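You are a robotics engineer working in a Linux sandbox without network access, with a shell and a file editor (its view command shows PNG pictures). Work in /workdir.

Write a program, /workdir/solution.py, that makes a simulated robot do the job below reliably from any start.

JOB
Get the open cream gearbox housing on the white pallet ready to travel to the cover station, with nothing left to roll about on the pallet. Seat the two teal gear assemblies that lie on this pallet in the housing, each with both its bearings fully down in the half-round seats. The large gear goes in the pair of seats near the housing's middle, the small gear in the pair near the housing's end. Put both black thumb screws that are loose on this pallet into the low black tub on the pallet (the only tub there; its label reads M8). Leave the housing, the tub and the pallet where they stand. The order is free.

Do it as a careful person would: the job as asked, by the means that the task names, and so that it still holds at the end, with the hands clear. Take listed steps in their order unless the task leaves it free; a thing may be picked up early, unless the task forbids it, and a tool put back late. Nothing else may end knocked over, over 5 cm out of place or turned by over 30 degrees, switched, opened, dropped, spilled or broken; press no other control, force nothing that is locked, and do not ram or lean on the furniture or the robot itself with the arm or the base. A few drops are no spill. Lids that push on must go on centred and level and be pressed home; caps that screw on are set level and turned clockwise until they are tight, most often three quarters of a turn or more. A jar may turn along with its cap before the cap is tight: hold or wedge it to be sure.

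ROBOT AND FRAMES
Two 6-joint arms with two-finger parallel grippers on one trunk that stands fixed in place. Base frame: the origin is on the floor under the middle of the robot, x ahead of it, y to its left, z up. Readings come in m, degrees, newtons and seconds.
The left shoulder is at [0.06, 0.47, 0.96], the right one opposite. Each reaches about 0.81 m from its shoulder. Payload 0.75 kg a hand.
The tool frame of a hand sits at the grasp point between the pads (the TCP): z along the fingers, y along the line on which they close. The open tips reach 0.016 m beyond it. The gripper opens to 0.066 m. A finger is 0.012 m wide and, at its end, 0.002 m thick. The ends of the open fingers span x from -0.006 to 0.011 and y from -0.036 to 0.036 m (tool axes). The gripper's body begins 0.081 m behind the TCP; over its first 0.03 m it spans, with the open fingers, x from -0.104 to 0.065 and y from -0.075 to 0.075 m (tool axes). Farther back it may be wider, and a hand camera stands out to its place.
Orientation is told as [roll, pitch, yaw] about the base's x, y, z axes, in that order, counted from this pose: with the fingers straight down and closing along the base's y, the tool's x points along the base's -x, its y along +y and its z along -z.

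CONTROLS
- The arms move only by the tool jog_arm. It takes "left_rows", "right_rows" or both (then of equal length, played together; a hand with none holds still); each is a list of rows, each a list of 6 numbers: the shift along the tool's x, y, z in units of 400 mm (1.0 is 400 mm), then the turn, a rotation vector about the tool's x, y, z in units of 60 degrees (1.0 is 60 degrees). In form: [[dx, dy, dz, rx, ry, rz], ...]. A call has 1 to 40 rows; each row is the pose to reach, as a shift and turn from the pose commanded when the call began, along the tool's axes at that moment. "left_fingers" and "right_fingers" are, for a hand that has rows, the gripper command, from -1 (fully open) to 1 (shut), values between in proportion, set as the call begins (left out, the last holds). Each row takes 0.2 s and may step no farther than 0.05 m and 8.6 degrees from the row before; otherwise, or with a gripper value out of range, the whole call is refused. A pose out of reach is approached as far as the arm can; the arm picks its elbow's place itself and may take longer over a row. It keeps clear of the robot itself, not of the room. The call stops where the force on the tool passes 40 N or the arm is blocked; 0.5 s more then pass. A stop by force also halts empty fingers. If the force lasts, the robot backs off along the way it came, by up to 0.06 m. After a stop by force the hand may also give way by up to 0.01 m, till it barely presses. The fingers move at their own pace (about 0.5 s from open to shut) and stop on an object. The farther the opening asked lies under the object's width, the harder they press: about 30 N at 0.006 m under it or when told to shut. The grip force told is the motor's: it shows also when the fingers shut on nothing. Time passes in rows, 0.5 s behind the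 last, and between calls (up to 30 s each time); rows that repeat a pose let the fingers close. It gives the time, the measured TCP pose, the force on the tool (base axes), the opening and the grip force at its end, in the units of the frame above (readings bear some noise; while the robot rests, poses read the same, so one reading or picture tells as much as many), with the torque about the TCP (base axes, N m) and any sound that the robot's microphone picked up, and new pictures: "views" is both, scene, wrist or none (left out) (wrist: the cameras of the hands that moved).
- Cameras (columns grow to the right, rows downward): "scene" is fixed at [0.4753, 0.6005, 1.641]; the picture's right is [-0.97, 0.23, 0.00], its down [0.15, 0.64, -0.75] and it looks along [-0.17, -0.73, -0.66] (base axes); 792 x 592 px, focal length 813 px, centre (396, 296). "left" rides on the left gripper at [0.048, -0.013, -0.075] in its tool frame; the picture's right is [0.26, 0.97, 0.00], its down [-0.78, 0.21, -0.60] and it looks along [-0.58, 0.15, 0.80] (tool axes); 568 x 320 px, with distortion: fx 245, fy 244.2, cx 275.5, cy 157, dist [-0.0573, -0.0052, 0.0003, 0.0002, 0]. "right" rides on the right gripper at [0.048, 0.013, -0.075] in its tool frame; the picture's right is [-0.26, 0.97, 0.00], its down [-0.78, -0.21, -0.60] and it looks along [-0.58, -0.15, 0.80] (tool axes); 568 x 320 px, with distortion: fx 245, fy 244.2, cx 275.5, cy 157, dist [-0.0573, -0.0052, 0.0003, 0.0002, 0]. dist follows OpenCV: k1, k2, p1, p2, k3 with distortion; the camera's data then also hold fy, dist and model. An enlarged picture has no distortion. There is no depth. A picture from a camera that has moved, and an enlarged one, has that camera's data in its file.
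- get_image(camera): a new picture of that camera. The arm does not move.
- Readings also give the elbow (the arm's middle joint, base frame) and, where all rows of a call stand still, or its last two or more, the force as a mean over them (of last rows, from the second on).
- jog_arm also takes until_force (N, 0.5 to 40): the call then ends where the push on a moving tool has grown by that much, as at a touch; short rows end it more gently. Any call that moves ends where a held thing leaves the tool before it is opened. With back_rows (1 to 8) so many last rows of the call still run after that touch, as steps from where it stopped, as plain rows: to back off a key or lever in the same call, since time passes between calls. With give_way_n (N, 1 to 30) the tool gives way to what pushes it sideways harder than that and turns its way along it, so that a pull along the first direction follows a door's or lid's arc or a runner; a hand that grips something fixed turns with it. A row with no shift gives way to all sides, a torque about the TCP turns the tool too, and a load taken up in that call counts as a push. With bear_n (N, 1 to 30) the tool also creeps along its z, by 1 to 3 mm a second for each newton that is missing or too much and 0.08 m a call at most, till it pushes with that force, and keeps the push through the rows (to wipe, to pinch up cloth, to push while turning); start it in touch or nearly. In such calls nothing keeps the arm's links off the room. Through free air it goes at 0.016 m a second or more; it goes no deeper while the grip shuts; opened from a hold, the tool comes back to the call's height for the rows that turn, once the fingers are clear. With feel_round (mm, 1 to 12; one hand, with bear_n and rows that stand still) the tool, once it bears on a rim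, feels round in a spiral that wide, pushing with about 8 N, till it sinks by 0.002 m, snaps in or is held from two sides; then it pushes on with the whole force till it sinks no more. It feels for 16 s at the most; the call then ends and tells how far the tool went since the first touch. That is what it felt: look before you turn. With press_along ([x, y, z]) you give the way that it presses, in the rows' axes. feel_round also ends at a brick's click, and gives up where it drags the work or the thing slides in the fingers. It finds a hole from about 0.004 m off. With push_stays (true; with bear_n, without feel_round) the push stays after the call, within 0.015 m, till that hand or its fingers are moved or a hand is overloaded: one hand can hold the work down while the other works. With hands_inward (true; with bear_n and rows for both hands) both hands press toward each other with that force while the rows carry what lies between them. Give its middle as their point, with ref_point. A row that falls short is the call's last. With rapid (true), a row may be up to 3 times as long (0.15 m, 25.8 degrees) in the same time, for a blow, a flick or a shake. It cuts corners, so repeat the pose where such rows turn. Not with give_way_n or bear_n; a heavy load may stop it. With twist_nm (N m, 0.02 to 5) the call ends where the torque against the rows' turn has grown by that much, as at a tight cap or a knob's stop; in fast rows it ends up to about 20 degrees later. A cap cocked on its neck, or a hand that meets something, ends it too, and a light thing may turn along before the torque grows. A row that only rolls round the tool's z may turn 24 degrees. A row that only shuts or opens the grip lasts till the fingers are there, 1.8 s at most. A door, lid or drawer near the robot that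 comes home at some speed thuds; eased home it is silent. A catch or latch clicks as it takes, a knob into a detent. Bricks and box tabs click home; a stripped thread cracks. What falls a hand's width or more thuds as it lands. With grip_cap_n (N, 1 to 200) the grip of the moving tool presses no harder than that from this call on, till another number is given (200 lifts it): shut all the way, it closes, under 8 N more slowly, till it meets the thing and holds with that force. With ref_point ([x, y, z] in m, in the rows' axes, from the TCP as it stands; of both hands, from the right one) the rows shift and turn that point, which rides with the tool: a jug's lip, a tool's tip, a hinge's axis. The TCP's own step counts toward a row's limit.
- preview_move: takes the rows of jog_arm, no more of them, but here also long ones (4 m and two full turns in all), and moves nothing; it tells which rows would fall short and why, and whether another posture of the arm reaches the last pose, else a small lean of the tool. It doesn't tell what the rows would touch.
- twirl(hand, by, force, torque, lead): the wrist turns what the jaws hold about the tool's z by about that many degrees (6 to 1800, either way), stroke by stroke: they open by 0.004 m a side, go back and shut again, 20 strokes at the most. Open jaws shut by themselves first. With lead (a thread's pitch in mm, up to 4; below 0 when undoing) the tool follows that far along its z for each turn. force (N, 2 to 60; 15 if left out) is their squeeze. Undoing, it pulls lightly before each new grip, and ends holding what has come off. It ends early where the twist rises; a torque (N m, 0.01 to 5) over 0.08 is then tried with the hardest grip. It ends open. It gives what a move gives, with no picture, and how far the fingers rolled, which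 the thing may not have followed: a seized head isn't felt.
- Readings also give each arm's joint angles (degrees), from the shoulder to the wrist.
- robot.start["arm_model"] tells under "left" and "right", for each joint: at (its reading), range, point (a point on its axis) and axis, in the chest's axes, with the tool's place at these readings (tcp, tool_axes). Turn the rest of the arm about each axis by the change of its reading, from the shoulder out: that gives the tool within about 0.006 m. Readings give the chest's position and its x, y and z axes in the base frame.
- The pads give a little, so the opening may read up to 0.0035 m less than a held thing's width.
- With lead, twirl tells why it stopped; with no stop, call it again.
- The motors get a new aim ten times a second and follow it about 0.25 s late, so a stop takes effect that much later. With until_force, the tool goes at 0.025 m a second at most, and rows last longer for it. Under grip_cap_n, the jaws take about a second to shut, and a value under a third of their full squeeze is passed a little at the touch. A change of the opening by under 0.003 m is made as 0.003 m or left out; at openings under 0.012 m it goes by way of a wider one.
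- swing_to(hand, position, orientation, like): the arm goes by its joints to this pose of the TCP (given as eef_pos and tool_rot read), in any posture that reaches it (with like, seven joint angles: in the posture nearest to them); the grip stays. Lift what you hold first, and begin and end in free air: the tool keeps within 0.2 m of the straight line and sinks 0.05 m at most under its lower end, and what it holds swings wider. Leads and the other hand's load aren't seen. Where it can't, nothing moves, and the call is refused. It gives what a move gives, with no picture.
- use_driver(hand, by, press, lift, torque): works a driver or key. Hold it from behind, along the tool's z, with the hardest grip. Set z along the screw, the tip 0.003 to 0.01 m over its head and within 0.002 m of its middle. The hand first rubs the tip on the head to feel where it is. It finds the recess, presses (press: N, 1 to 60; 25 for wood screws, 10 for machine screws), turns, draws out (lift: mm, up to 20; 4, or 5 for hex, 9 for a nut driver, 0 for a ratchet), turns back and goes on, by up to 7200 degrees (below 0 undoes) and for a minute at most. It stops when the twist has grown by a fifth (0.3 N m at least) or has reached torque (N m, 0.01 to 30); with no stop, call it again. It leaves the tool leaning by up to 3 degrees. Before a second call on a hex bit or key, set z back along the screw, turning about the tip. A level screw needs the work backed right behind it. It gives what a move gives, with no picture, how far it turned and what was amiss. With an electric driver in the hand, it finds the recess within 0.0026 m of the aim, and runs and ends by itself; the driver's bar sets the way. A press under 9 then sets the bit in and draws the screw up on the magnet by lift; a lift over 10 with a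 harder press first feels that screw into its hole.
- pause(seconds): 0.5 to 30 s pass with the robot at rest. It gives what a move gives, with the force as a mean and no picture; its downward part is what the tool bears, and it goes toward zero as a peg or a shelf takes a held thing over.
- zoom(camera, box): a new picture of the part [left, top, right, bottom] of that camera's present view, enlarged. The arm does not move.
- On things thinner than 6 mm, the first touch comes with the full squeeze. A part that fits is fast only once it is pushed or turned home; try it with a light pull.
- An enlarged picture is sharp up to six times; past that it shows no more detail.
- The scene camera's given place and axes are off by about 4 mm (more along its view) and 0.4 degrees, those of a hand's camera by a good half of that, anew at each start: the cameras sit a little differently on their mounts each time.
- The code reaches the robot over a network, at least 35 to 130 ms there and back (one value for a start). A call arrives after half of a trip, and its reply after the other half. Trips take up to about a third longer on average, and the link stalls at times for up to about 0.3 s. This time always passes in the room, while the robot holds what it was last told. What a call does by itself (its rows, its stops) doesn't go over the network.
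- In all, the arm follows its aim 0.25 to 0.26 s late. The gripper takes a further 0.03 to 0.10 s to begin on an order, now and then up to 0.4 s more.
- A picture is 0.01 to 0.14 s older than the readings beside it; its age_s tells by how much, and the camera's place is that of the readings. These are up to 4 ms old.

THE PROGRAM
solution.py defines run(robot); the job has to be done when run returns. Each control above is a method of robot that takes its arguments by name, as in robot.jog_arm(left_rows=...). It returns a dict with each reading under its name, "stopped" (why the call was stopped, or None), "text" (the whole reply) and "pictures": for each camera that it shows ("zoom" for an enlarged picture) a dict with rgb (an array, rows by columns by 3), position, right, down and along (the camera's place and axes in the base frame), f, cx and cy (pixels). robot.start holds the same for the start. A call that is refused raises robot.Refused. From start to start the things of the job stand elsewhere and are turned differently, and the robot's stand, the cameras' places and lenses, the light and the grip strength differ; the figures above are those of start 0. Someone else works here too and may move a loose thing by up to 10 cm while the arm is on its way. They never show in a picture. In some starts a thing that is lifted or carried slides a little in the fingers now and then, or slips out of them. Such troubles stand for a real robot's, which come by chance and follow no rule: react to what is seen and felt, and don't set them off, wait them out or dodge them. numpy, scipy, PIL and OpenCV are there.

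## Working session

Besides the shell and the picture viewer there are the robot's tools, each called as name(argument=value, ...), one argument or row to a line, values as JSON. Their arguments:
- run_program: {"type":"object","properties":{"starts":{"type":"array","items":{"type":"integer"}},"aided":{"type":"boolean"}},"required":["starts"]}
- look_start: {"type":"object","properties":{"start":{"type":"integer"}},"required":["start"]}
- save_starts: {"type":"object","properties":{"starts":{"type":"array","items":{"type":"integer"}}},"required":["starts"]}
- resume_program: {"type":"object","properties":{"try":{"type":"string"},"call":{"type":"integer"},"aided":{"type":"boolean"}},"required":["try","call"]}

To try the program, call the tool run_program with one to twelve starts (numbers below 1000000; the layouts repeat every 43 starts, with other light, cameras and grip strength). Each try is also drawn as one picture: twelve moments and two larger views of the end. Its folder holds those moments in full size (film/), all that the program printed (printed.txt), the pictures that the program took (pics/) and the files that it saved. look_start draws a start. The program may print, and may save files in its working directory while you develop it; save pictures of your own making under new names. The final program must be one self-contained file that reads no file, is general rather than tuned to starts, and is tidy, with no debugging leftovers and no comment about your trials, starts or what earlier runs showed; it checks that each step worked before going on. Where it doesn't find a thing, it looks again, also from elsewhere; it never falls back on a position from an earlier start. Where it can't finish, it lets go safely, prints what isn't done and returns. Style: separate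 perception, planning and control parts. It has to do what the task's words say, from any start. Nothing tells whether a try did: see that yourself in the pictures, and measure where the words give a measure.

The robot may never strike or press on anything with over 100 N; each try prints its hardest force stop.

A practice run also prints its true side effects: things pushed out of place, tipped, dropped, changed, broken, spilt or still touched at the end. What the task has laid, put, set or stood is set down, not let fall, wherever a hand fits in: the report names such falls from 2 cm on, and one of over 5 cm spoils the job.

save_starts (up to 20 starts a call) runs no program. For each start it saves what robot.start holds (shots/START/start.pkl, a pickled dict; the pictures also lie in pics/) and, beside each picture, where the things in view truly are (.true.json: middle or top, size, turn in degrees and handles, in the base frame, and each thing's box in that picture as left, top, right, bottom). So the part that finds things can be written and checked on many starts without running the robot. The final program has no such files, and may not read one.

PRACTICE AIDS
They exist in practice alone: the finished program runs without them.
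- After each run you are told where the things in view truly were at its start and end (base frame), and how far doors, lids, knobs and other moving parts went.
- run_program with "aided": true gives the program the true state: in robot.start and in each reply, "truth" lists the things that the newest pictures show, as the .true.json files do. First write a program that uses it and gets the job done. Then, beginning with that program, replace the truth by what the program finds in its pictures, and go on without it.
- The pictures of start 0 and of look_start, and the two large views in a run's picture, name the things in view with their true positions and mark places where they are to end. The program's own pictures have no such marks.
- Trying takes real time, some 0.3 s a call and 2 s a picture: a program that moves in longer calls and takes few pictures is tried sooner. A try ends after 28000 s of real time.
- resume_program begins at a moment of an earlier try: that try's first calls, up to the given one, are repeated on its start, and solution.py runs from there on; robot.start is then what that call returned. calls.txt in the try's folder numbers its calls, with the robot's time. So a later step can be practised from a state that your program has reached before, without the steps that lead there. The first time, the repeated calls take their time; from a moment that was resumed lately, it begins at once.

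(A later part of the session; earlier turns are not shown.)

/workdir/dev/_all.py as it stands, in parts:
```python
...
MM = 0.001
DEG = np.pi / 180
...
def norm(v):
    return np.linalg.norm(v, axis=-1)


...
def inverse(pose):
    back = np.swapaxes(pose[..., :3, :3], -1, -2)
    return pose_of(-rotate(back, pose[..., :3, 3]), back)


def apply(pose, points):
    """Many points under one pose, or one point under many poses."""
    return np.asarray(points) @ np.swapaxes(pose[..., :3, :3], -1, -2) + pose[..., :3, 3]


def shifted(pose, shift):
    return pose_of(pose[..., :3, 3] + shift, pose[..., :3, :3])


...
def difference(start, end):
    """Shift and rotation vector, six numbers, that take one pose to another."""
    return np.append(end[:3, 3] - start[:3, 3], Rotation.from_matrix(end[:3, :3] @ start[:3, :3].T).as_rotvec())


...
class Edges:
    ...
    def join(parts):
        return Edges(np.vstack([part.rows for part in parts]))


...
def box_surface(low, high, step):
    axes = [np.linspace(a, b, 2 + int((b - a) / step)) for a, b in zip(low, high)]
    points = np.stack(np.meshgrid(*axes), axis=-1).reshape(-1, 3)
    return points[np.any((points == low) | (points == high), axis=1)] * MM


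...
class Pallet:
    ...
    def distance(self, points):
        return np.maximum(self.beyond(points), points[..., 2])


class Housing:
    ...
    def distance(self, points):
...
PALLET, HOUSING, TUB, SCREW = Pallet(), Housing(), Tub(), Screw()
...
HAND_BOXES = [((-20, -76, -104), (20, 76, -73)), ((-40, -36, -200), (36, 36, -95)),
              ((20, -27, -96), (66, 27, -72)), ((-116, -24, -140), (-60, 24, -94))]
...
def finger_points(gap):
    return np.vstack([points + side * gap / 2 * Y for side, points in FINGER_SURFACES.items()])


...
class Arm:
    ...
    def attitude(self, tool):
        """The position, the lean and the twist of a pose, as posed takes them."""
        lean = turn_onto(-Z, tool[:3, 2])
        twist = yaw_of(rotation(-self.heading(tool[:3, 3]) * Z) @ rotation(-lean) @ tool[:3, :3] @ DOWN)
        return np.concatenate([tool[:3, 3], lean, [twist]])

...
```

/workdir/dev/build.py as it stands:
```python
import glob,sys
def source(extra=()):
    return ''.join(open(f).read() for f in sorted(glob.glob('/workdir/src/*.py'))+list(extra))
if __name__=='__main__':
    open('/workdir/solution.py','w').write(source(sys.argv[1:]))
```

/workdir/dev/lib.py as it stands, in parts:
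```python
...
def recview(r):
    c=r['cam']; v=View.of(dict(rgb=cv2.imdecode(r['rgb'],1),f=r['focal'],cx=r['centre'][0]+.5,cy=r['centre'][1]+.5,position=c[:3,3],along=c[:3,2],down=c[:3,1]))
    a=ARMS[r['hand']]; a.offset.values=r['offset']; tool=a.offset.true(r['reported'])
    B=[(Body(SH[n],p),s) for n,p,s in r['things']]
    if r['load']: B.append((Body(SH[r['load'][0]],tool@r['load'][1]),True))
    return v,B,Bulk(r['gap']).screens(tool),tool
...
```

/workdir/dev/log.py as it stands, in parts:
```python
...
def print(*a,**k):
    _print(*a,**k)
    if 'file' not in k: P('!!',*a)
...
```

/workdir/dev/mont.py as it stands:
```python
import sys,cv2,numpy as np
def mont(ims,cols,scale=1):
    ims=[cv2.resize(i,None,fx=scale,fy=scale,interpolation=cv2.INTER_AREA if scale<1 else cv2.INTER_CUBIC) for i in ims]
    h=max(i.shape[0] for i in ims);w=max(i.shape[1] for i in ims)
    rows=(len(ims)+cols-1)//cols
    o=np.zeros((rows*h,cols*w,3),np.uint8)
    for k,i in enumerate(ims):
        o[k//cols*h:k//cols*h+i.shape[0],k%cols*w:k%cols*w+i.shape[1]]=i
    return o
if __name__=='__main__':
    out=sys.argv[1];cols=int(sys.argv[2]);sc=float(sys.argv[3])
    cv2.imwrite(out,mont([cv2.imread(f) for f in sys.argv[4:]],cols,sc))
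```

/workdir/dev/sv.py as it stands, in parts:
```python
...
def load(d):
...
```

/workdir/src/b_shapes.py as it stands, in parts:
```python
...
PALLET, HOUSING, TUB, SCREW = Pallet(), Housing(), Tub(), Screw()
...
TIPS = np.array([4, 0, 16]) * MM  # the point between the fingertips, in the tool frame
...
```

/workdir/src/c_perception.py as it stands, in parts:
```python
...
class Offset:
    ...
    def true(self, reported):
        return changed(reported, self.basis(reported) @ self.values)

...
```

```bash
cd /workdir && sed -n 30,56p runs/027_start58/log.txt | cut -c1-230; echo ...; sed -n 88,180p runs/027_start58/log.txt | cut -c1-230
```

```text
look 6 t72 *thumb 0.82/27 [-0.3  0.4 -0.8]  off [ 0.2  3.  -1.9  0.2  2.1  0.3]  0.1s
  mv  4 miss [-2.   0.2 -7.4] 0.6deg |F|14 sp30 gap 16.3
  mv  2 miss [-0.6  0.3  2.2] 0.4deg |F|12 sp28 gap 16.3
look 7 t75 -*thumb 0.76/25 [ 0.  -0.  -0.1] | housi 0.92/49 [ 0.9  0.6 -0.1]  off [-0.4  2.1 -2.   0.2  2.1  0.2]  0.2s
== put thumb screw left t75
  rest 8.9 [-42.  -33.9   0.  164.4] [657.3  40.8 972.7] sp20 
  mv 61 miss [-0.6  3.1 -2.8] 0.6deg |F|24 sp35 gap 16.2
look 8 t93 -*thumb 0.64/21 [-0.2  0.4  1.1] | tub 0.87/110 [ 1.  -4.9 -0.5]  off [ 0.3  3.3  4.6 -0.9  0.5 -0.3]  0.2s
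  rest 9.2 [-42.  -34.    0.  163.6] [650.4  57.8 977.2] sp32 
  mv  7 miss [ 0.7 -0.2  3.5] 0.9deg |F|19 sp29 gap 16.2
look 9 t97 -*thumb 0.42/14 [-0.1  0.1  0.1] | tub 0.86/90 [0.  0.1 0.4]  off [ 0.9  3.6  4.1 -0.9  0.8 -0.3]  0.1s
  rest 9.2 [-42.  -34.    0.  163.6] [650.3  57.8 977.2] sp33 
  mv  4 miss [ 0.9  0.4 -5.1] 0.3deg |F| 8 sp30 gap 16.2
  mv  1 miss [1.4 0.1 5.1] 0.5deg |F|11 sp31 gap 16.2
  settled [1.8 0.2 5.1] (3, 3, 2.5)
  mv  1 miss [ 0.4  1.3 -3.3] 0.4deg |F|17 sp32 gap 16.2
  settled [-0.1  1.5 -1.9] (3, 3, 2.5)
  settled [-0.1  1.5 -0. ] (3, 3, 2.5)
  settled [-0.1  1.5 -0. ] (3, 3, 2.5)
  settled [-0.1  1.5 -0. ] (3, 3, 2.5)
  mv  2 miss [-1.5  0.4 -3.1] 0.5deg |F|11 sp29 gap 28.2
  mv  7 miss [ 2.8  0.1 -8.9] 0.5deg |F|24 sp50 gap 28.2
  mv 38 miss [-2.   0.6  1.7] 0.6deg |F| 9 sp187 gap 28.2
  confirm [-0.1  0.   0.2  0.   0.   0.1] lag [ 0.1 -0.4 -0.7  0.   0.2  0.1] t118.4
find thumb screw  False 0.61/44 0.55/42 0.53/33  0.7s
find thumb screw fallen False 0.70/47 0.64/28 0.54/44  3.9s
scene 10 t118 housi 0.95/534 [ 0.1 -0.   0.2] | tub 0.91/188 [-0.  -0.2 -0.7] | large 0.68/247 [-0.   0.1  0.1] | small 0.85/258 [-0.  -0.1 -0.2] | thumb 0.94/65 [-0.  -0.1 -0.1] missing []
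...
  mv  1 miss [0.8 1.1 0.4] 0.3deg |F| 8 sp167 gap 33.5
look 19 t194 *thumb 0.95/70 [ 0.1 -0.2 -0.3] | -small 0.16/23 [-0.4 -0.3 -0.2]  off [-1.6 -2.6  1.  -0.9  1.7 -0.2]  0.2s
== put thumb screw left t194
  rest 11.2 [-19.4 -50.4   0.   10.2] [683.4  78.9 957.2] sp26 
  mv 18 miss [ 0.  -0.2 -4.8] 0.5deg |F| 7 sp111 gap 33.5
look 20 t202 *thumb 0.75/56 [-0.3  0.1 -0.1] | tub 0.81/104 [-1.9  0.1  1.2]  off [ 2.4  3.3 -1.6  0.2  1.4  0.5]  0.2s
  rest 11.1 [-19.4 -50.4   0.   10.2] [683.5  79.1 957.2] sp27 
  mv  8 miss [ 0.3  2.  -1.8] 0.6deg |F|28 sp28 gap 33.5
look 21 t206 *thumb 0.82/61 [0.1 0.2 0.2] | tub 1.00/75 [0.8 1.9 0.9]  off [ 1.   1.3 -2.2  0.1  1.3  0.4]  0.2s
  rest 11.3 [-19.4 -50.4   0.   10.2] [683.3  79.1 957.2] sp26 
  mv  4 miss [-0.5 -1.1  5.8] 0.8deg |F|28 sp24 gap 33.4
  mv  3 miss [ 1.6 -2.  15.5] 1.9deg |F|29 sp28 gap 33.2
  settled [ 0.1 -0.9 15.6] (3, 3, 2.5)
  mv  2 miss [ 1.1 -1.5 15.8] 1.5deg |F|28 sp25 gap 33.2
  settled [ 1.1 -1.5 15.8] (3, 3, 2.5)
  mv  2 miss [ 1.7 -0.3 15.1] 1.7deg |F|30 sp28 gap 33.2
  settled [ 0.4  0.6 15.2] (3, 3, 2.5)
  mv  2 miss [ 0.8 -1.3 14.7] 1.2deg |F|21 sp25 gap 33.2
  settled [ 0.8 -1.3 14.7] (3, 3, 2.5)
  mv  2 miss [ 1.6  2.9 14.5] 1.5deg |F|29 sp29 gap 33.2
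  settled [ 0.5  3.8 14.7] (3, 3, 2.5)
!! Setback: the thumb screw did not get down into the tub.
== put_back thumb screw left t216
== set_down thumb screw left t216
  rest 2.1 [-2.5 -3.3  0.  -6.9] [392.3 279.5 927.7] sp196 [ 289.1 -195.2   44.6  293.9 -198.    43.6]
  mv 23 miss [ -6.5   2.8 -10.8] 3.1deg |F| 7 sp179 gap 33.2
look 22 t224 *thumb 0.92/67 [ 0.3 -0.5 -0.1] | -small 0.37/59 [-1.  -5.6  1.6]  off [-1.8 -4.6 -0.1 -0.9  1.4  0.3]  0.2s
  rest 2.4 [-0.3  2.9  0.  -2. ] [392.3 279.5 927.7] sp176 [-5.7  1.5 28.9 -7.6  3.1 28.4]
  mv  4 miss [-3.3  1.7 -6.2] 1.1deg |F|15 sp165 gap 33.2
  mv  1 miss [-0.5  1.3 -0.8] 0.4deg |F| 9 sp162 gap 33.2
  settled [-0.5  1.1 -1.1] (0.8, 2, 3)
  mv 20 miss [ 0.7 -0.   1.7] 0.2deg |F| 4 sp173 gap 33.2
look 23 t232 *thumb 0.92/67 [-0.1  0.1  0.2] | -small 0.48/55 [ -0.8 -12.   -0.1]  off [-1.7 -4.6 -0.  -0.9  1.4  0.3]  0.2s
  bearings thumb [-0.4  0.8 12.7  0.   0.4 12.6] True
  mv  2 miss [-1.1  1.  -1. ] 0.2deg |F| 8 sp177 gap 33.2
  settled [-1.1  1.  -1. ] (2, 2, 2.5)
look 24 t233 *thumb 0.84/61 [-0.1  0.   0.1] | -small 0.46/40 [ -0.3 -11.    0.3]  off [-1.7 -4.6  0.  -0.9  1.4  0.4]  0.2s
  bearings thumb [-1.7  1.1 -0.8 -1.4  0.9 -0.8] True
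  mv  2 miss [-0.9  1.1 -1.4] 0.4deg |F| 8 sp168 gap 46.2
  mv  6 miss [-0.3  0.7  0.2] 0.2deg |F| 7 sp153 gap 46.2
look 25 t240 -small 0.35/76 [-0.7 -6.9 -0.5] | thumb 0.88/80 [ 3.1  2.6 -0.2]  off [-3.1 -5.9  0.1 -1.   1.4  0. ]  0.2s
  mv  9 miss [-1.1  0.6  3.4] 0.2deg |F| 8 sp69 gap 66.0
look 26 t244 housi 0.93/309 [-0.9  5.2 -1.1] | tub 0.98/57 [ 0.3  1.  -0.4] | large 0.88/52 [ 0.2 -3.5 -0.4] | -small 0.19/34 [ 0.5 -5.1 -0.4] | thumb 0.94/82 [-0.8  0.4 -0.8]  off [-2.8 -5.3  0.7 -1.1  1.6 -1. ]  0.7s
  mv 23 miss [-1.3  0.7 -1. ] 0.7deg |F| 5 sp184 gap 66.0
  confirm [0.  0.  0.1 0.  0.  0. ] lag [-0.3 -0.3 -0.6  0.  -0.1 -0.5] t252.2
find small gear  True 0.89/274 0.71/220 0.80/37 [471.2 267.4 943.9] 1.0s
find thumb screw  False 0.58/42 0.47/34 0.46/28  0.7s
find thumb screw fallen False 0.83/38 0.69/46 1.00/15  4.0s
scene 27 t252 housi 0.96/539 [0.7 3.6 0.2] | tub 0.96/198 [-1.7  0.4 -0.6] | large 0.68/246 [ 0.2 -1.1  0.1] | -small 0.32/99 [-0.1 -5.   0.1] | thumb 0.82/68 [ 0.  -1.3  0.5] missing []
== take thumb screw left t252
  mv 22 miss [-1.9  0.1  2. ] 0.1deg |F|13 sp108 gap 66.0
look 28 t269 housi 0.95/381 [-0.7 -3.1 -0.6] | large 0.73/36 [ 0.2 -3.  -0. ] | thumb 0.91/79 [0.3 0.5 0.1] | small 0.64/61 [ 0.  -0.6 -0.4]  off [-2.8 -3.   1.1 -1.   1.9 -0.8]  0.4s
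  mv  8 miss [-0.7 -1.2  1.7] 0.2deg |F| 4 sp146 gap 60.0
look 29 t272 housi 0.90/46 [-0.   0.2  0.4] | -large 0.36/28 [0.1 0.7 0.4] | thumb 0.92/84 [ 0.  -0.3 -0.1] | small 0.70/210 [0.8 0.4 0.2]  off [-2.7 -4.3  0.9 -1.3  1.6 -0.6]  0.5s
  mv  7 miss [-0.1  0.9 -2. ] 0.7deg |F| 9 sp168 gap 60.0
look 30 t276 thumb 0.84/76 [ 0.2 -0.1  0.1] | small 0.72/155 [0.2 0.1 0.4]  off [-2.7 -4.3  0.6 -1.2  1.5 -0.3]  0.2s
  mv  4 miss [-1.5  2.2 -3. ] 0.9deg |F| 7 sp181 gap 60.0
  mv  1 miss [-1.1 -1.1 -0.5] 0.1deg |F| 9 sp184 gap 60.0
  settled [-1.2 -0.9 -0.4] (2, 2, 2.5)
look 31 t279 thumb 0.85/77 [ 0.3 -0.2  0.2] | small 0.83/116 [0.2 0.1 0.1]  off [-2.7 -4.2  0.5 -1.1  1.5 -0.1]  0.2s
  mv  3 miss [-0.5 -0.6  0.1] 0.3deg |F| 4 sp184 gap 60.1
  settled [-0.8 -0.4 -0.7] (2.5, 2.5, 3)
look 32 t282 *thumb 0.83/63 [0.9 0.2 0.2] | small 0.79/81 [ 0.2 -0.5  0.3]  off [-2.8 -3.9  0.3 -1.1  1.5 -0.1]  0.2s
  mv  4 miss [0.5 0.9 2.4] 0.7deg |F|10 sp173 gap 34.4
look 33 t284 *thumb 0.83/62 [ 0.1 -0.5 -0.7] | small 0.76/91 [-0.1 -0.4 -0.2]  off [-2.8 -3.9  0.4 -1.1  1.5 -0.2]  0.2s
== put thumb screw left t284
  rest 11.3 [-17.1 -44.9   0.   10.5] [667.9  88.2 957.9] sp24 
  mv 20 miss [-1.1 -0.8 -3.4] 0.6deg |F| 9 sp33 gap 34.4
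look 34 t292 *thumb 0.86/65 [-0.6  0.2  0.3] | tub 0.98/123 [0.3 0.5 0.3]  off [-1.8 -0.9 -2.2  0.   1.4  0. ]  0.1s
  rest 11.5 [-17.1 -44.9   0.   10.5] [668.1  88.2 958. ] sp24 
  mv  9 miss [ 0.4 -0.4  6.6] 1.0deg |F| 3 sp26 gap 34.4
look 35 t297 *thumb 0.96/73 [-0.1  0.1  0.1] | tub 0.99/92 [-0.3  0.1  0.1]  off [-1.4 -1.  -1.8  0.   1.2  0.1]  0.1s
  rest 11.6 [-14.9 -39.2   0.   10.8] [655.6  91.8 958.2] sp18 
  mv  4 miss [ 1.8 -0.1  9.2] 1.2deg |F|28 sp14 gap 34.4
  mv  3 miss [ 3.  -1.8 12.8] 1.7deg |F|25 sp16 gap 33.4
  settled [ 2.6 -1.4 12.8] (3, 3, 2.5)
  mv  2 miss [ 2.1  1.6 12.6] 1.7deg |F|31 sp20 gap 33.4
  settled [ 1.7  1.9 12.7] (3, 3, 2.5)
  mv  2 miss [ 2.8  0.8 12.7] 1.9deg |F|31 sp23 gap 33.4
  settled [ 1.   2.1 12.8] (3, 3, 2.5)
  mv  2 miss [ 0.5  1.2 12.6] 1.2deg |F|25 sp18 gap 33.4
  settled [ 0.5  1.2 12.6] (3, 3, 2.5)
  mv  2 miss [ 0.1 -0.7  8.2] 0.7deg |F|20 sp21 gap 32.2
  settled [-1.2  0.3  8.2] (3, 3, 2.5)
  mv  2 miss [ -5.1   0.9 -19.2] 0.7deg |F| 9 sp29 gap 43.7
  mv  3 miss [-2.  -1.3 27. ] 2.5deg |F|10 sp24 gap 43.7
  mv  4 miss [-2.   0.5 31.2] 2.4deg |F|28 sp17 gap 43.7
  mv  7 miss [-5.1 -1.5 -0.3] 0.6deg |F|15 sp35 gap 43.7
  mv 31 miss [-5.1  1.5 -2.4] 2.8deg |F| 8 sp187 gap 43.7
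  confirm [2.3 4.6 0.5 0.1 1.8 1.1] lag [-0.2  0.3 -0.9  0.1  0.3  0. ] t327.4
find thumb screw  False 0.51/37 0.52/32 0.49/33  0.8s
find thumb screw fallen False 0.70/47 1.00/15 0.60/43  3.9s
scene 36 t327 housi 0.96/536 [0.2 0.9 0.2] | tub 0.99/203 [-3.8  0.5 -0.6] | large 0.68/248 [ 0.5 -0.6  0. ] | small 0.89/273 [ 0.1 -0.1 -0.1] missing []
```

View /workdir/runs/027_start58/film.png

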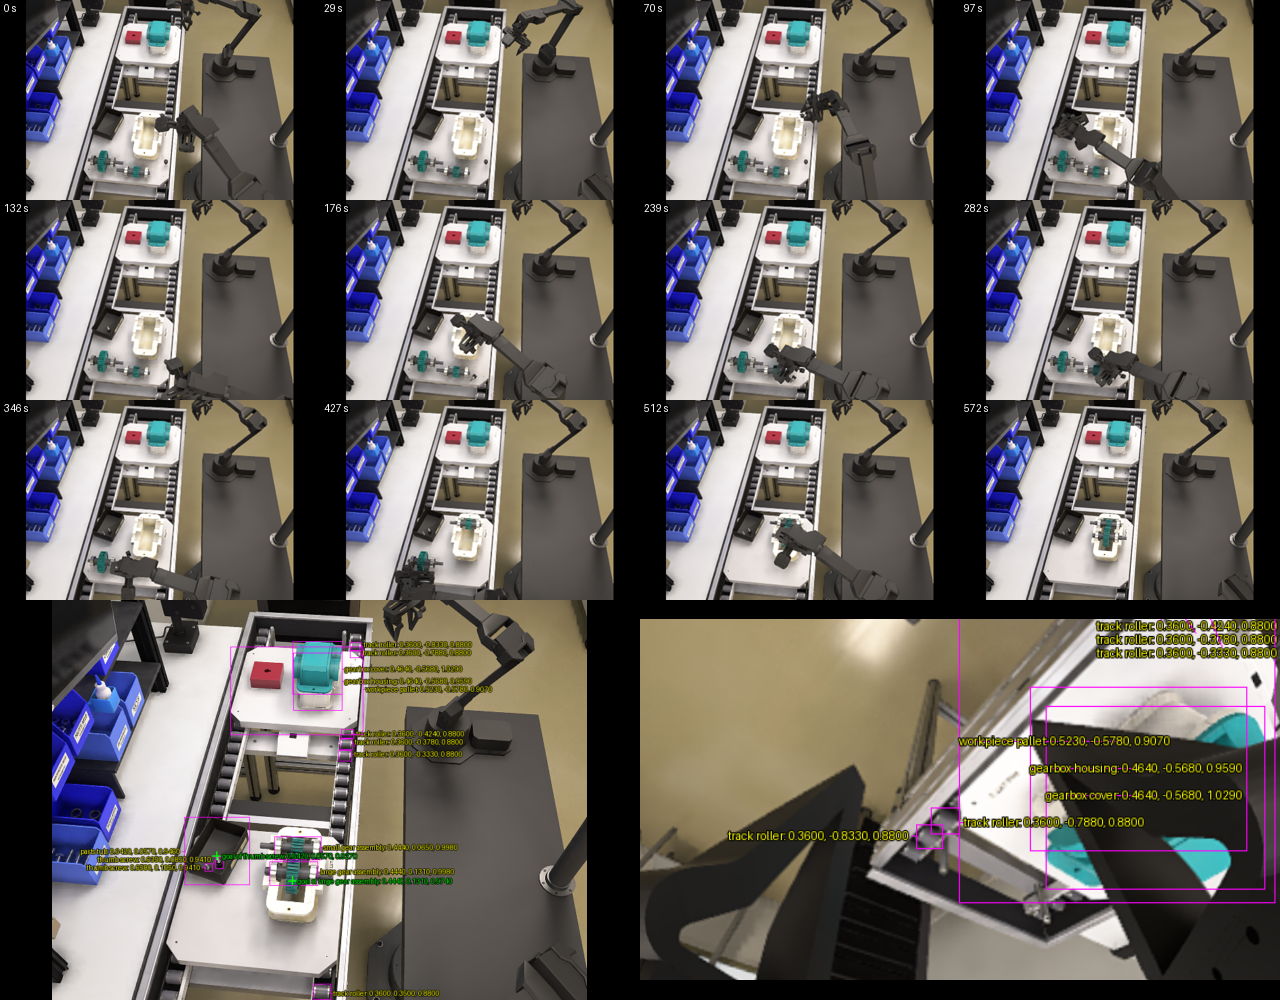

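```bash
cd /workdir && python dev/mont.py /tmp/m.png 2 1 runs/027_start58/v20.jpg runs/027_start58/v21.jpg runs/027_start58/v34.jpg runs/027_start58/v35.jpg; cat dev/log.py | head -120; grep -n "" runs/027_start58/calls.txt | sed -n 40,75p | cut -c1-150
```

```text
# ---------------- dev logging
import pickle, time
np.set_printoptions(precision=1,suppress=True,linewidth=200)
S6=np.array([1000]*3+[1/DEG]*3); REC=[]; MOVES=[]; ST={'n':0,'truth':{},'t':0,'calls':0,'pic':0}
def P(*a):
    with open('log.txt','a') as f: print(*a,file=f)
_print=print
def print(*a,**k):
    _print(*a,**k)
    if 'file' not in k: P('!!',*a)
def _wrap(cls,name,after=None,before=None):
    f=getattr(cls,name)
    def g(self,*a,**k):
        b=before(self,*a,**k) if before else None
        r=f(self,*a,**k)
        if after: after(self,r,b,*a,**k)
        return r
    setattr(cls,name,g)
def _rd(self,r,b,reply):
    ST['t']=reply['time_s']; ST['reply']=reply; ST['calls']+=1
    if reply.get('stopped'): P('  STOP',reply['stopped'][11:18],reply['stopped'][31:90].replace('the force on the tool passed its limit','force')[:30],'spare %.0f'%(1000*self.arm.spare(self.tool)) if hasattr(self,'reported') else ''); open('stop.txt','a').write(reply['text']+'\n\n')
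    if ST['t']>1000: raise RuntimeError('dev time cap')
_wrap(Hand,'_read',_rd)
def _mv(self,r,b,poses,opening):
    MOVES.append((self.name,b[0],self.arm.offset.reported(poses[-1]),self.reported,b[1],self.aim,self.friction.learnt.copy(),len(poses),self.load and self.load.shape.name,r,np.append(ST['reply'][self.name+'_ft_force'],ST['reply'][self.name+'_torque'])))
    P('  mv%3d'%len(poses),'miss',-self.miss(poses[-1])*1000,'%.1fdeg'%(norm(difference(self.tool,poses[-1])[3:])/DEG),'|F|%2.0f'%norm(np.array(ST['reply'][self.name+'_ft_force'])),'sp%.0f'%(1000*self.arm.spare(self.tool)),'gap %.1f'%(self.gap*1000))
_wrap(Hand,'_follow',_mv,lambda self,*a:(self.reported,self.aim))
def _st(self,r,b,goal,tol,*a):
    if min(tol)<3: P('  settled',-self.miss(goal)*1000,tol)
_wrap(Hand,'settle',_st)
def _vw(self,r,b): ST['view']=r; ST['fits']=[]
_wrap(Hand,'view',_vw)
_conv=convincing
def convincing(fit,body,cov):
    r=_conv(fit,body,cov)
    if fit is not None and 'fits' in ST: ST['fits'].append((body,fit,r,difference(body.pose,fit.pose)))
    return r
def annotate(v,bodies,screens,text,scale=1.5):
    im=cv2.resize(v.rgb[...,::-1],None,fx=scale,fy=scale)
    for b in bodies:
        e=visible_edges(v,b,screens+[o for o in bodies if o is not b])
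        if len(e):
            px,n,off,st=match_edges(v,b.pose,e,2)
            for p,o,t in zip(px,off,st):
                if abs(p).max()<5000: cv2.circle(im,tuple(int(x) for x in ((p+.5)*scale-.5)*16),16,(0,200,0) if t>.25 and abs(o)<1 else (0,0,255),-1,cv2.LINE_AA,4)
    cv2.putText(im,'%d %s'%(ST['n'],text),(4,18),0,.6,(0,255,255),2); cv2.imwrite('v%02d.jpg'%ST['n'],im); ST['n']+=1
def _lk(self,seen,b,hand,*a,**k):
    v=ST['view']; last={}
    for body,fit,ok,d in ST['fits']:
        key=body if body in self.world.things else 'load'
        if key!='load' or key not in last or (ok,fit.evidence)>(last[key][2],last[key][1].evidence): last[key]=(body,fit,ok,d)
        ST['swung']=sum(b not in self.world.things for b,*_ in ST['fits'])>1
    msg=' | '.join('%s%s%s %.2f/%d %s'%('' if ok else '-','*'*(key=='load')*(1+ST['swung']),body.shape.name[:5],fit.share,fit.count,d[:3]*1000) for key,(body,fit,ok,d) in last.items())
    tr=''
    if hand.load and hand.load.shape in GEARS and ST.get('truth'):
        T={x.shape:x for x in _bodies(ST['truth'])}
        if HOUSING in T: ST['H']=T[HOUSING]
        if hand.load.shape in T and 'H' in ST: tr='err %s'%((apply(inverse(self.world.one(HOUSING).pose),hand.held.position)-apply(inverse(T.get(HOUSING,ST['H']).pose),T[hand.load.shape].position))*1000)
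    P('look',ST['n'],'t%.0f'%ST['t'],msg,' off',difference(hand.reported,hand.tool)*S6,tr,'%.1fs'%(time.process_time()-b))
    REC.append(dict(n=ST['n'],hand=hand.name,reported=hand.reported,gap=hand.gap,offset=hand.arm.offset.values.copy(),cov=self.world.belief.covariance[self.world.belief.slot(hand.arm.offset)][:,self.world.belief.slot(hand.arm.offset)],
        load=hand.load and (hand.load.shape.name,hand.load.pose),things=[(t.shape.name,t.pose,t in seen) for t in self.world.things],cam=v.pose,rgb=cv2.imencode('.png',v.rgb)[1],focal=v.focal,centre=v.centre))
    annotate(v,self.world.things+([hand.held] if hand.load else []),Bulk(hand.gap).screens(hand.tool),ST.get('step',''))
_wrap(Job,'look',_lk,lambda *a,**k:time.process_time())
def _step(name):
    def f(self,hand,what,*a):
        ST['step']=name+' '+(hand.load or what).shape.name; P('==',ST['step'],hand.name,'t%.0f'%ST['t'])
    _wrap(Job,name,None,f)
for _n in('take','put','set_down','put_back'): _step(_n)
def _pr(self,g,b,hand,place,*a):
    P('  rest %.1f'%g.cost,hand.arm.attitude(g.tool)[3:]/DEG,(g.tool@g.hold)[:3,3]*1000,'sp%.0f'%(1000*hand.arm.spare(g.tool)),place.misses(hand.held).ravel()*1000 if isinstance(place,Berth) else '')
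_wrap(Job,'plan_rest',_pr)
def _hl(self,r,b,body,aside=.005,above=.004):
    m=self.misses(body)
    if abs(m).max()<.04 and aside<.02: P('  bearings',body.shape.name[:5],m.ravel()*1000,r)
_wrap(Berth,'holds',_hl)
def _fd(self,r,b,view,screens,shape,fallen=False):
    R=ST.pop('found',[]); P('find',shape.name,'fallen'*fallen,r,' '.join('%.2f/%d'%(f.share,f.count) for _,f in R[:3]),self.things[-1].position*1000 if r else '','%.1fs'%(time.process_time()-b))
_wrap(World,'find',_fd,lambda *a,**k:time.process_time())
_search=search
def search(*a):
    ST['found']=_search(*a); return ST['found']
def _sv(self,r,b): ST['scene']=r; ST['fits']=[]
_wrap(Job,'scene_view',_sv)
def _scene_log(self):
    v=ST.pop('scene',None)
    if v is None: return
    last={body:(fit,ok,d) for body,fit,ok,d in ST['fits']}
    P('scene',ST['n'],'t%.0f'%ST['t'],' | '.join('%s%s %.2f/%d %s'%('' if ok else '-',body.shape.name[:5],fit.share,fit.count,d[:3]*1000) for body,(fit,ok,d) in last.items()),'missing',[s.name for s in self.world.missing()])
    annotate(v,self.world.things+[self.world.pallet]*0,[],'scene',1)
_wrap(Job,'look_around',None,lambda self,*a:(_scene_log(self),ST.update(step='around')))
_wrap(Job,'take_stock',lambda self,r,b:_scene_log(self))
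_run=run
def run(robot):
    z=robot.zoom
    def zoom(**k):
        r=z(**k); ST['truth']=r.get('truth'); return r
    robot.zoom=zoom
    try: _run(robot)
    finally:
        pickle.dump((REC,MOVES),open('rec.pkl','wb')); P('end t%.0f calls %d cpu %.0f'%(ST['t'],ST['calls'],time.process_time()))
def _ca(self,r,b): P('  confirm',difference(b,self.reported)*S6,'lag',self.friction.lead/DEG,'t%.1f'%ST['t']); open('swing.txt','a').write(ST['reply']['text'][-300:]+'\n')
if hasattr(Hand,'confirm_aim'): _wrap(Hand,'confirm_aim',_ca,lambda self:self.reported)
40:40 101.7 s jog_arm
41:41 103.0 s jog_arm
42:42 104.1 s jog_arm
43:43 107.8 s jog_arm
44:44 113.3 s jog_arm
45:45 117.5 s jog_arm
46:46 118.4 s swing_to
47:47 118.5 s get_image
48:48 118.7 s zoom
49:49 131.9 s jog_arm
50:50 137.4 s jog_arm
51:51 137.5 s zoom
52:52 140.5 s jog_arm
53:53 140.9 s zoom
54:54 144.7 s jog_arm
55:55 150.2 s jog_arm
56:56 155.7 s jog_arm
57:57 156.7 s jog_arm
58:58 157.5 s swing_to
59:59 157.7 s get_image
60:60 157.8 s zoom
61:61 176.5 s jog_arm
62:62 178.0 s jog_arm
63:63 178.2 s zoom
64:64 181.6 s jog_arm
65:65 181.8 s zoom
66:66 184.8 s jog_arm
67:67 185.0 s zoom
68:68 187.1 s jog_arm
69:69 187.9 s jog_arm
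70:70 188.1 s zoom
71:71 189.6 s jog_arm
72:72 191.2 s jog_arm
73:73 191.3 s zoom
74:74 193.4 s jog_arm
75:75 194.4 s jog_arm
```

View /tmp/m.png

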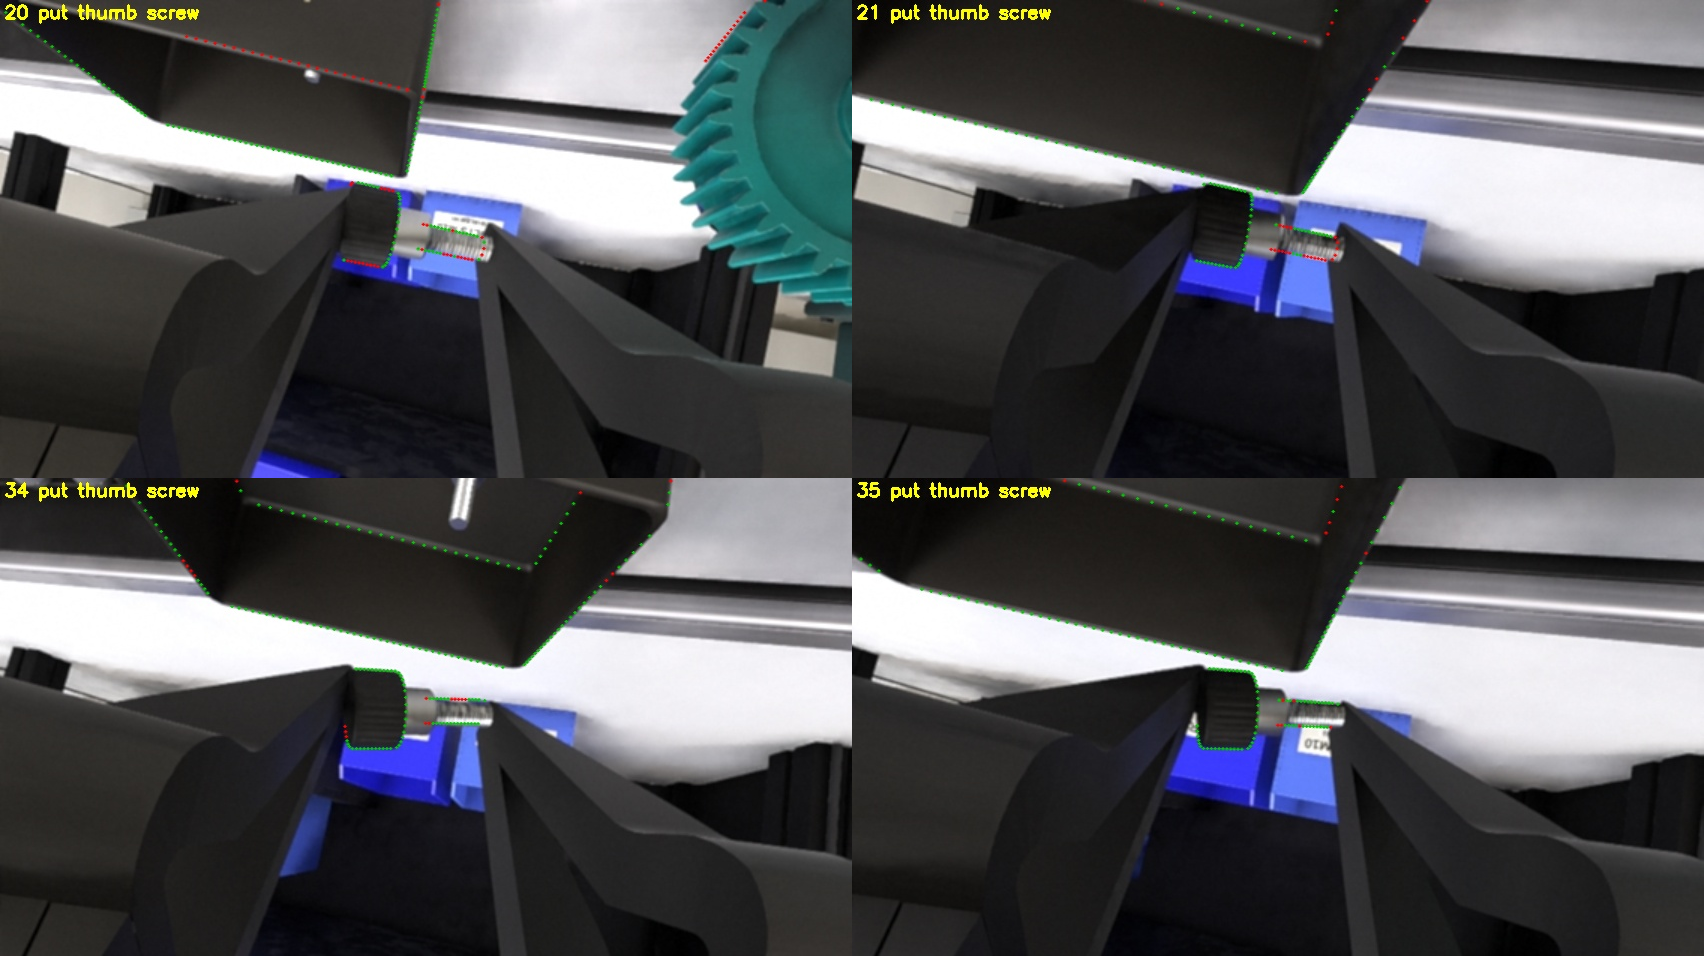

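```bash
cd /workdir && grep -n -A62 "^FULL_GAP" src/b_shapes.py | head -130; cat dev/lib.py | head -40
```

```text
321:FULL_GAP = 66 * MM
322-TIPS = np.array([4, 0, 16]) * MM  # the point between the fingertips, in the tool frame
323-# Sections of a finger in the tool frame, mm: z, least and greatest x, inner and outer y from the jaw.
324-FINGER_SECTIONS = [(16, -0.9, 8.9, 0.1, 2.3), (-24, -14.9, 17.2, 4.0, 19.4), (-36, -20, 20, 5, 24),
325-                   (-50, -27, 29, 6, 27), (-75, -28, 27, 6.5, 27)]
326-# Boxes round the rail, the wrist, the camera and the bracket opposite it, mm.
327-HAND_BOXES = [((-20, -76, -104), (20, 76, -73)), ((-40, -36, -200), (36, 36, -95)),
328-              ((20, -27, -96), (66, 27, -72)), ((-116, -24, -140), (-60, 24, -94))]
329-
330-
331-def finger_corners(sections, side):
332-    """Corners of each section, in order round it, for the jaw at y = 0."""
333-    return np.array([[(x0, side * y0, z), (x1, side * y0, z), (x1, side * y1, z), (x0, side * y1, z)]
334-                     for z, x0, x1, y0, y1 in sections]) * MM
335-
336-
337-class Fingertips:
338-    """The outlines of both fingertips as their own hand's camera sees them."""
339-    radius = 0.1
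340-
341-    def __init__(self, gap):
342-        parts = []
343-        for side in (-1, 1):
344-            tip, back = finger_corners(FINGER_SECTIONS[:2], side) + side * gap / 2 * Y
345-            parts += [line_edge(tip[2], back[2], -X, -1, step=2 * MM), line_edge(tip[0], back[0], side * Y, -1, step=2 * MM),
346-                      line_edge(tip[0] + MM * X, tip[1] - MM * X, side * Y - Z, -1, step=0.8 * MM)]
347-        self._edges = Edges.join(parts)
348-
349-    def edges(self, eye):
350-        return self._edges
351-
352-    def distance(self, points):
353-        return np.full(points.shape[:-1], 1.0)
354-
355-
356-FINGER_PARTS = [(side, Convex(finger_corners(part, side).reshape(-1, 3)))
357-                for side in (-1, 1) for part in (FINGER_SECTIONS[:3], FINGER_SECTIONS[2:])]
358-
359-
360-def finger_surface(side):
361-    levels = np.array([16, 12, 8, 4, 0, -5, -10, -16, -24, -30, -36, -43, -50, -58, -66, -75])
362-    table = np.array(FINGER_SECTIONS)[::-1]
363-    corners = finger_corners(np.stack([np.interp(levels, table[:, 0], column) for column in table.T], axis=1), side)
364-    return np.vstack([corners + share * (np.roll(corners, 1, axis=1) - corners) for share in (0, 1 / 3, 2 / 3)]).reshape(-1, 3)
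365-
366-
367-FINGER_SURFACES = {side: finger_surface(side) for side in (-1, 1)}
368-HAND_SURFACE = np.vstack([box_surface(low, high, 16) for low, high in HAND_BOXES])
369-
370-
371-def finger_points(gap):
372-    return np.vstack([points + side * gap / 2 * Y for side, points in FINGER_SURFACES.items()])
373-
374-
375-class Bulk:
376-    """The room that a hand takes up with its fingers at some gap, and with a load posed in the tool frame."""
377-
378-    def __init__(self, gap, load=None):
379-        self.parts = [Body(part, pose_of(side * gap / 2 * Y)) for side, part in FINGER_PARTS]
380-        self.points = np.vstack([finger_points(gap), HAND_SURFACE])
381-        if load:
382-            self.parts.append(load)
383-            self.points = np.vstack([self.points, apply(load.pose, load.shape.surface)])
import build as _b, pickle, json, sys, time
open('/workdir/dev/_all.py','w').write(_b.source())
from _all import *
from mont import mont
np.set_printoptions(precision=2,suppress=True,linewidth=160)
def loadpic(p):
    c=json.load(open(p+'.json')); c={k:(np.array(v) if isinstance(v,list) else v) for k,v in c.items()}
    c['rgb']=cv2.imread(p+'.png')[...,::-1].copy(); return c
def canvas(view,s=1): return cv2.resize(view.rgb[...,::-1],None,fx=s,fy=s,interpolation=cv2.INTER_CUBIC)
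def draw(im,view,body,others=(),col=None):
    s=im.shape[1]/view.size[0]
    e=visible_edges(view,body,list(others))
    if not len(e): return im
    px,n,off,st=match_edges(view,body.pose,e,2)
    for p,o,t in zip(px,off,st):
        if abs(p).max()<5000: cv2.circle(im,tuple(int(x) for x in ((p+.5)*s-.5)*16),16,col or ((0,200,0) if t>.25 and abs(o)<1 else (0,0,255)),-1,cv2.LINE_AA,4)
    return im
def label(im,t,y=16): cv2.putText(im,t,(4,y),0,.5,(0,0,0),3); cv2.putText(im,t,(4,y),0,.5,(0,255,255),1); return im
UP=rotation(-90*DEG*Y)
def bodies_from_truth(things):
    B={'screws':[]}
    for t in things:
        n=t['name']
        if 'centre' not in t or t['centre'][1]<-.4 or 'yaw' not in t: continue
        c=np.array(t['centre']); y=t['yaw']*DEG
        if n=='gearbox housing': B['housing']=Body(HOUSING,flat_pose(c+[0,0,.039],y+np.pi))
        if n=='large gear assembly': B['large']=Body(LARGE_GEAR,flat_pose(c,y))
        if n=='small gear assembly': B['small']=Body(SMALL_GEAR,flat_pose(c,y+np.pi))
        if n=='parts tub': B['tub']=Body(TUB,flat_pose(c-[0,0,.026],y))
        if n=='thumb screw': B['screws'].append(Body(SCREW,pose_of(c+[0,0,.0115],UP)))
    return B
def allb(B): return [v for k,v in B.items() if k!='screws']+B['screws']
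SH={s.name:s for s in(HOUSING,TUB,SCREW,*GEARS)}
def recview(r):
    c=r['cam']; v=View.of(dict(rgb=cv2.imdecode(r['rgb'],1),f=r['focal'],cx=r['centre'][0]+.5,cy=r['centre'][1]+.5,position=c[:3,3],along=c[:3,2],down=c[:3,1]))
    a=ARMS[r['hand']]; a.offset.values=r['offset']; tool=a.offset.true(r['reported'])
    B=[(Body(SH[n],p),s) for n,p,s in r['things']]
    if r['load']: B.append((Body(SH[r['load'][0]],tool@r['load'][1]),True))
    return v,B,Bulk(r['gap']).screens(tool),tool
_st=pickle.load(open('/workdir/shots/4/start.pkl','rb')); ARMS={h:Arm(h,_st['arm_model'][h],np.array(_st['chest position'])) for h in('left','right')}
```

```bash
cd /workdir && cat > dev/blk.py <<'E'
from lib import *
run=sys.argv[1]
REC,MOVES=pickle.load(open(f'/workdir/runs/{run}/rec.pkl','rb'))
def parts(gap):
    return [('fingers',finger_points(gap))]+[(n,box_surface(l,h,6)) for n,(l,h) in zip(('rail','wrist','camera','bracket'),HAND_BOXES)]
for n in map(int,sys.argv[2:]):
    r=next(r for r in REC if r['n']==n); v,B,scr,tool=recview(r); a=ARMS[r['hand']]
    i=min(range(len(MOVES)),key=lambda i:norm(difference(MOVES[i][3],r['reported'])))
    print('look',n,'move',i)
    for m in MOVES[i:i+10]:
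        t=a.offset.true(m[3]); out=[]
        for name,p in parts(r['gap']):
            d=[(b.distance(apply(t,p)).min()*1000,b.shape.name[:5]) for b,_ in B if b.shape is not SCREW]
            out.append('%s %.0f %s'%(name,*min(d)))
        print(' miss',(m[3][:3,3]-m[2][:3,3])*1000,'F',m[10],' | '.join(out))
E
cd dev && python blk.py 027_start58 21 35
```

```text
look 21 move 33
 miss [ 0.31  1.92 -1.63] F [-22.3   16.2   -2.7    0.15   0.4    0.12] fingers 11 tub | rail 35 large | wrist 55 tub | camera 30 tub | bracket 132 tub
 miss [-0.71 -1.07  5.74] F [-23.9   15.3    1.1    0.33   0.28   0.12] fingers 3 tub | rail 30 large | wrist 38 tub | camera 16 tub | bracket 116 tub
 miss [ 1.34 -2.03 15.34] F [ 20.2  -16.4   12.5    0.22   0.28   0.11] fingers 3 tub | rail 27 large | wrist 33 tub | camera 15 tub | bracket 112 tub
 miss [ 1.01 -1.38 15.66] F [-23.4   14.3    6.3   -0.09  -0.36  -0.07] fingers 2 tub | rail 28 large | wrist 35 tub | camera 14 tub | bracket 113 tub
 miss [ 1.49 -0.24 14.93] F [ 21.4  -14.8   15.1    0.26   0.24   0.08] fingers 4 tub | rail 25 large | wrist 33 tub | camera 15 tub | bracket 112 tub
 miss [ 0.61 -1.18 14.66] F [-15.4   10.9   10.     0.03  -0.33  -0.04] fingers 3 tub | rail 28 large | wrist 34 tub | camera 15 tub | bracket 112 tub
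 miss [ 1.26  2.94 14.4 ] F [ 18.2  -14.7   16.9    0.32   0.12   0.14] fingers 7 tub | rail 23 large | wrist 33 tub | camera 14 tub | bracket 111 tub
 miss [ -6.01   2.74 -11.25] F [ 1.6  -2.2   6.7   0.29  0.3   0.06] fingers 15 small | rail 53 housi | wrist 70 housi | camera 86 small | bracket 65 housi
 miss [-3.21  1.65 -6.23] F [-13.     6.5   -4.7   -0.16  -0.38  -0.05] fingers 13 small | rail 40 housi | wrist 61 housi | camera 79 small | bracket 51 housi
 miss [-0.5   1.31 -0.84] F [-3.5   0.2  -8.   -0.09 -0.36  0.03] fingers 12 small | rail 44 housi | wrist 66 housi | camera 81 housi | bracket 57 housi
look 35 move 57
 miss [ 0.27 -0.42  6.47] F [-2.3   1.1   0.1   0.12  0.29  0.07] fingers 19 tub | rail 43 large | wrist 65 housi | camera 40 housi | bracket 139 large
 miss [ 1.67 -0.1   9.21] F [-22.7   16.3   -0.4   -0.2   -0.41  -0.07] fingers 3 tub | rail 35 large | wrist 61 housi | camera 36 housi | bracket 126 tub
 miss [ 2.76 -1.74 12.78] F [ 14.8  -10.2   16.7    0.23   0.27   0.04] fingers 2 tub | rail 30 large | wrist 53 tub | camera 31 tub | bracket 118 tub
 miss [ 1.85  1.6  12.51] F [ 22.4  -14.4   16.7    0.34   0.13   0.03] fingers 5 tub | rail 26 large | wrist 52 tub | camera 32 tub | bracket 117 tub
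 miss [ 2.54  0.81 12.66] F [ 22.8  -14.9   15.5    0.32   0.24   0.05] fingers 5 tub | rail 25 large | wrist 51 tub | camera 32 housi | bracket 117 tub
 miss [ 0.26  1.28 12.52] F [-19.    16.     3.4   -0.25  -0.33  -0.1 ] fingers 4 tub | rail 28 large | wrist 53 tub | camera 32 tub | bracket 117 tub
 miss [ 0.03 -0.66  8.16] F [12.6  -7.7  13.7   0.41  0.18  0.03] fingers 3 tub | rail 25 large | wrist 48 tub | camera 30 housi | bracket 113 tub
 miss [ -5.5    0.44 -19.28] F [-0.8   1.1  -8.9  -0.25 -0.26 -0.05] fingers 2 tub | rail 20 large | wrist 41 housi | camera 24 housi | bracket 108 tub
 miss [-2.59 -0.96 26.72] F [-1.4   1.1  -9.7  -0.16 -0.35 -0.07] fingers 27 tub | rail 52 large | wrist 69 housi | camera 41 housi | bracket 147 large
 miss [-2.5   0.99 30.89] F [-23.6   14.5   -5.    -0.04  -0.17   0.  ] fingers 31 tub | rail 57 large | wrist 76 housi | camera 48 housi | bracket 151 large
```

```bash
cd /workdir && cat > dev/blk2.py <<'E'
from lib import *
run=sys.argv[1]
REC,MOVES=pickle.load(open(f'/workdir/runs/{run}/rec.pkl','rb'))
for n,k in ((21,2),(35,2)):
    r=next(r for r in REC if r['n']==n); v,B,scr,tool=recview(r); a=ARMS[r['hand']]
    i=min(range(len(MOVES)),key=lambda i:norm(difference(MOVES[i][3],r['reported'])))
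    tub=next(b for b,_ in B if b.shape is TUB)
    m=MOVES[i+k]
    goal=a.offset.true(m[2]); act=a.offset.true(m[3])
    for name,t in (('act',act),('goal',goal))+tuple(('goal+%d'%z,shifted(goal,z*MM*Z)) for z in (4,8,12,16,20)):
        p=finger_points(r['gap']); d=tub.distance(apply(t,p)); j=d.argmin()
        s=apply(t@r['load'][1],SCREW.surface)
        print(name,'%.1f'%(d[j]*1000),'tool pt',p[j]*1000,'tub pt',apply(inverse(tub.pose)@t,p[j])*1000,'screw %.1f'%(tub.distance(s).min()*1000),'tips',apply(inverse(tub.pose)@t,TIPS)*1000, a.attitude(t)[3:]/DEG)
E
cd dev && python blk2.py 027_start58; grep -n -B2 -A42 "^class Tub" ../src/b_shapes.py
```

```text
act 2.7 tool pt [-0.9  16.85 16.  ] tub pt [ 72.25 -37.01  53.51] screw 2.5 tips [ 55.75 -32.56  49.51] [-20.64 -52.29   0.     9.69]
goal 4.3 tool pt [-0.9  16.85 16.  ] tub pt [ 73.82 -34.6   37.73] screw 1.5 tips [ 57.28 -30.15  33.88] [-19.68 -50.72   0.    10.17]
goal+4 4.3 tool pt [-0.9  16.85 16.  ] tub pt [ 73.83 -34.63  41.73] screw 1.5 tips [ 57.3  -30.19  37.88] [-19.68 -50.72   0.    10.17]
goal+8 4.3 tool pt [-0.9  16.85 16.  ] tub pt [ 73.84 -34.66  45.73] screw 1.5 tips [ 57.31 -30.22  41.88] [-19.68 -50.72   0.    10.17]
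goal+12 4.4 tool pt [-0.9  16.85 16.  ] tub pt [ 73.86 -34.7   49.73] screw 1.4 tips [ 57.33 -30.25  45.88] [-19.68 -50.72   0.    10.17]
goal+16 4.4 tool pt [-0.9  16.85 16.  ] tub pt [ 73.87 -34.73  53.73] screw 1.5 tips [ 57.34 -30.29  49.88] [-19.68 -50.72   0.    10.17]
goal+20 4.5 tool pt [ 2.37 16.85 16.  ] tub pt [ 74.05 -32.85  55.09] screw 2.0 tips [ 57.35 -30.32  53.88] [-19.68 -50.72   0.    10.17]
act 2.2 tool pt [-0.9 17.3 16. ] tub pt [ 71.65 -13.97  48.97] screw 1.5 tips [54.72 -8.91 45.64] [-15.46 -40.79   0.    10.57]
goal 3.0 tool pt [-0.9 17.3 16. ] tub pt [ 72.51 -10.31  35.91] screw 2.1 tips [55.56 -5.2  32.74] [-14.89 -39.24   0.    10.83]
goal+4 3.0 tool pt [-0.9 17.3 16. ] tub pt [ 72.53 -10.34  39.91] screw 2.1 tips [55.58 -5.24 36.74] [-14.89 -39.24   0.    10.83]
goal+8 3.0 tool pt [-0.9 17.3 16. ] tub pt [ 72.54 -10.38  43.91] screw 2.0 tips [55.59 -5.28 40.74] [-14.89 -39.24   0.    10.83]
goal+12 3.1 tool pt [-0.9 17.3 16. ] tub pt [ 72.56 -10.42  47.91] screw 2.0 tips [55.61 -5.31 44.74] [-14.89 -39.24   0.    10.83]
goal+16 3.1 tool pt [-0.9 17.3 16. ] tub pt [ 72.57 -10.45  51.91] screw 2.0 tips [55.62 -5.35 48.74] [-14.89 -39.24   0.    10.83]
goal+20 3.3 tool pt [ 2.37 17.3  16.  ] tub pt [72.78 -8.05 53.74] screw 2.4 tips [55.64 -5.39 52.74] [-14.89 -39.24   0.    10.83]
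166-
167-
168:class Tub:
169-    """Origin in the middle of its underside. Its corners and its foot are rounded."""
170-    name = "tub"
171-    rests = lying(0.0, range(0, 180, 6))
172-    least_share, least_count = 0.7, 70
173-    colour, swatch = "black", box_surface((-62, -42, 5), (62, 42, 48), 20)
174-    radius = 0.1
175-    half = np.array([69.5, 49.5]) * MM
176-    height, floor, wall, rounding = 52 * MM, 3 * MM, 2 * MM, 4.5 * MM
177-
178-    def edges(self, eye):
179-        parts, core = [], self.half - self.rounding
180-        for out, run, reach, length in ((X, Y, *core), (Y, X, *core[::-1])):
181-            for normal in (out, -out):
182-                ends, foot = (length - 2 * MM) * run, reach * normal + self.rounding * Z
183-                if (eye - foot) @ normal > self.rounding:
184-                    outward = unit((eye - foot)[2] * normal - (eye - foot) @ normal * Z)
185-                    outline = foot + self.rounding * outward
186-                else:
187-                    outward = unit(normal + Z)
188-                    outline = (reach + self.rounding - 0.5 * MM) * normal + self.height * Z
189-                    floor = (reach + 1.5 * MM) * normal + (self.floor + MM) * Z  # it shows lighter than the walls
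190-                    parts.append(line_edge(floor - ends, floor + ends, -normal, 1, step=5 * MM))
191-                parts.append(line_edge(outline - ends, outline + ends, -outward, -1, step=3 * MM))
192-        for signs in itertools.product((-1, 1), repeat=2):
193-            corner = np.append(core * signs, 0)
194-            for outward in np.outer((-1, 1), unit(np.cross(Z, eye - corner))):
195-                if np.all(outward[:2] * signs > 0):
196-                    outline = corner + self.rounding * outward
197-                    parts.append(line_edge(outline + 5 * MM * Z, outline + 50 * MM * Z, -outward, -1, step=3 * MM))
198-        return Edges.join(parts)
199-
200-    def contains(self, point):
201-        return bool(np.all(np.abs(point[:2]) < self.half) and point[2] < self.height)
202-
203-    def distance(self, points):
204-        core, inner = self.half - self.rounding, self.half - self.wall
205-        solid = np.maximum(box_distance(points, (*-core, self.rounding), (*core, 1.0)) - self.rounding, points[..., 2] - self.height)
206-        return np.maximum(solid, -box_distance(points, (*-inner, self.floor), (*inner, 1.0), 3 * MM))
207-
208-
209-class Spindle:
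210-    """A row of cylinders along x, each given as start, end, radius and rounding in mm, and its look."""
```

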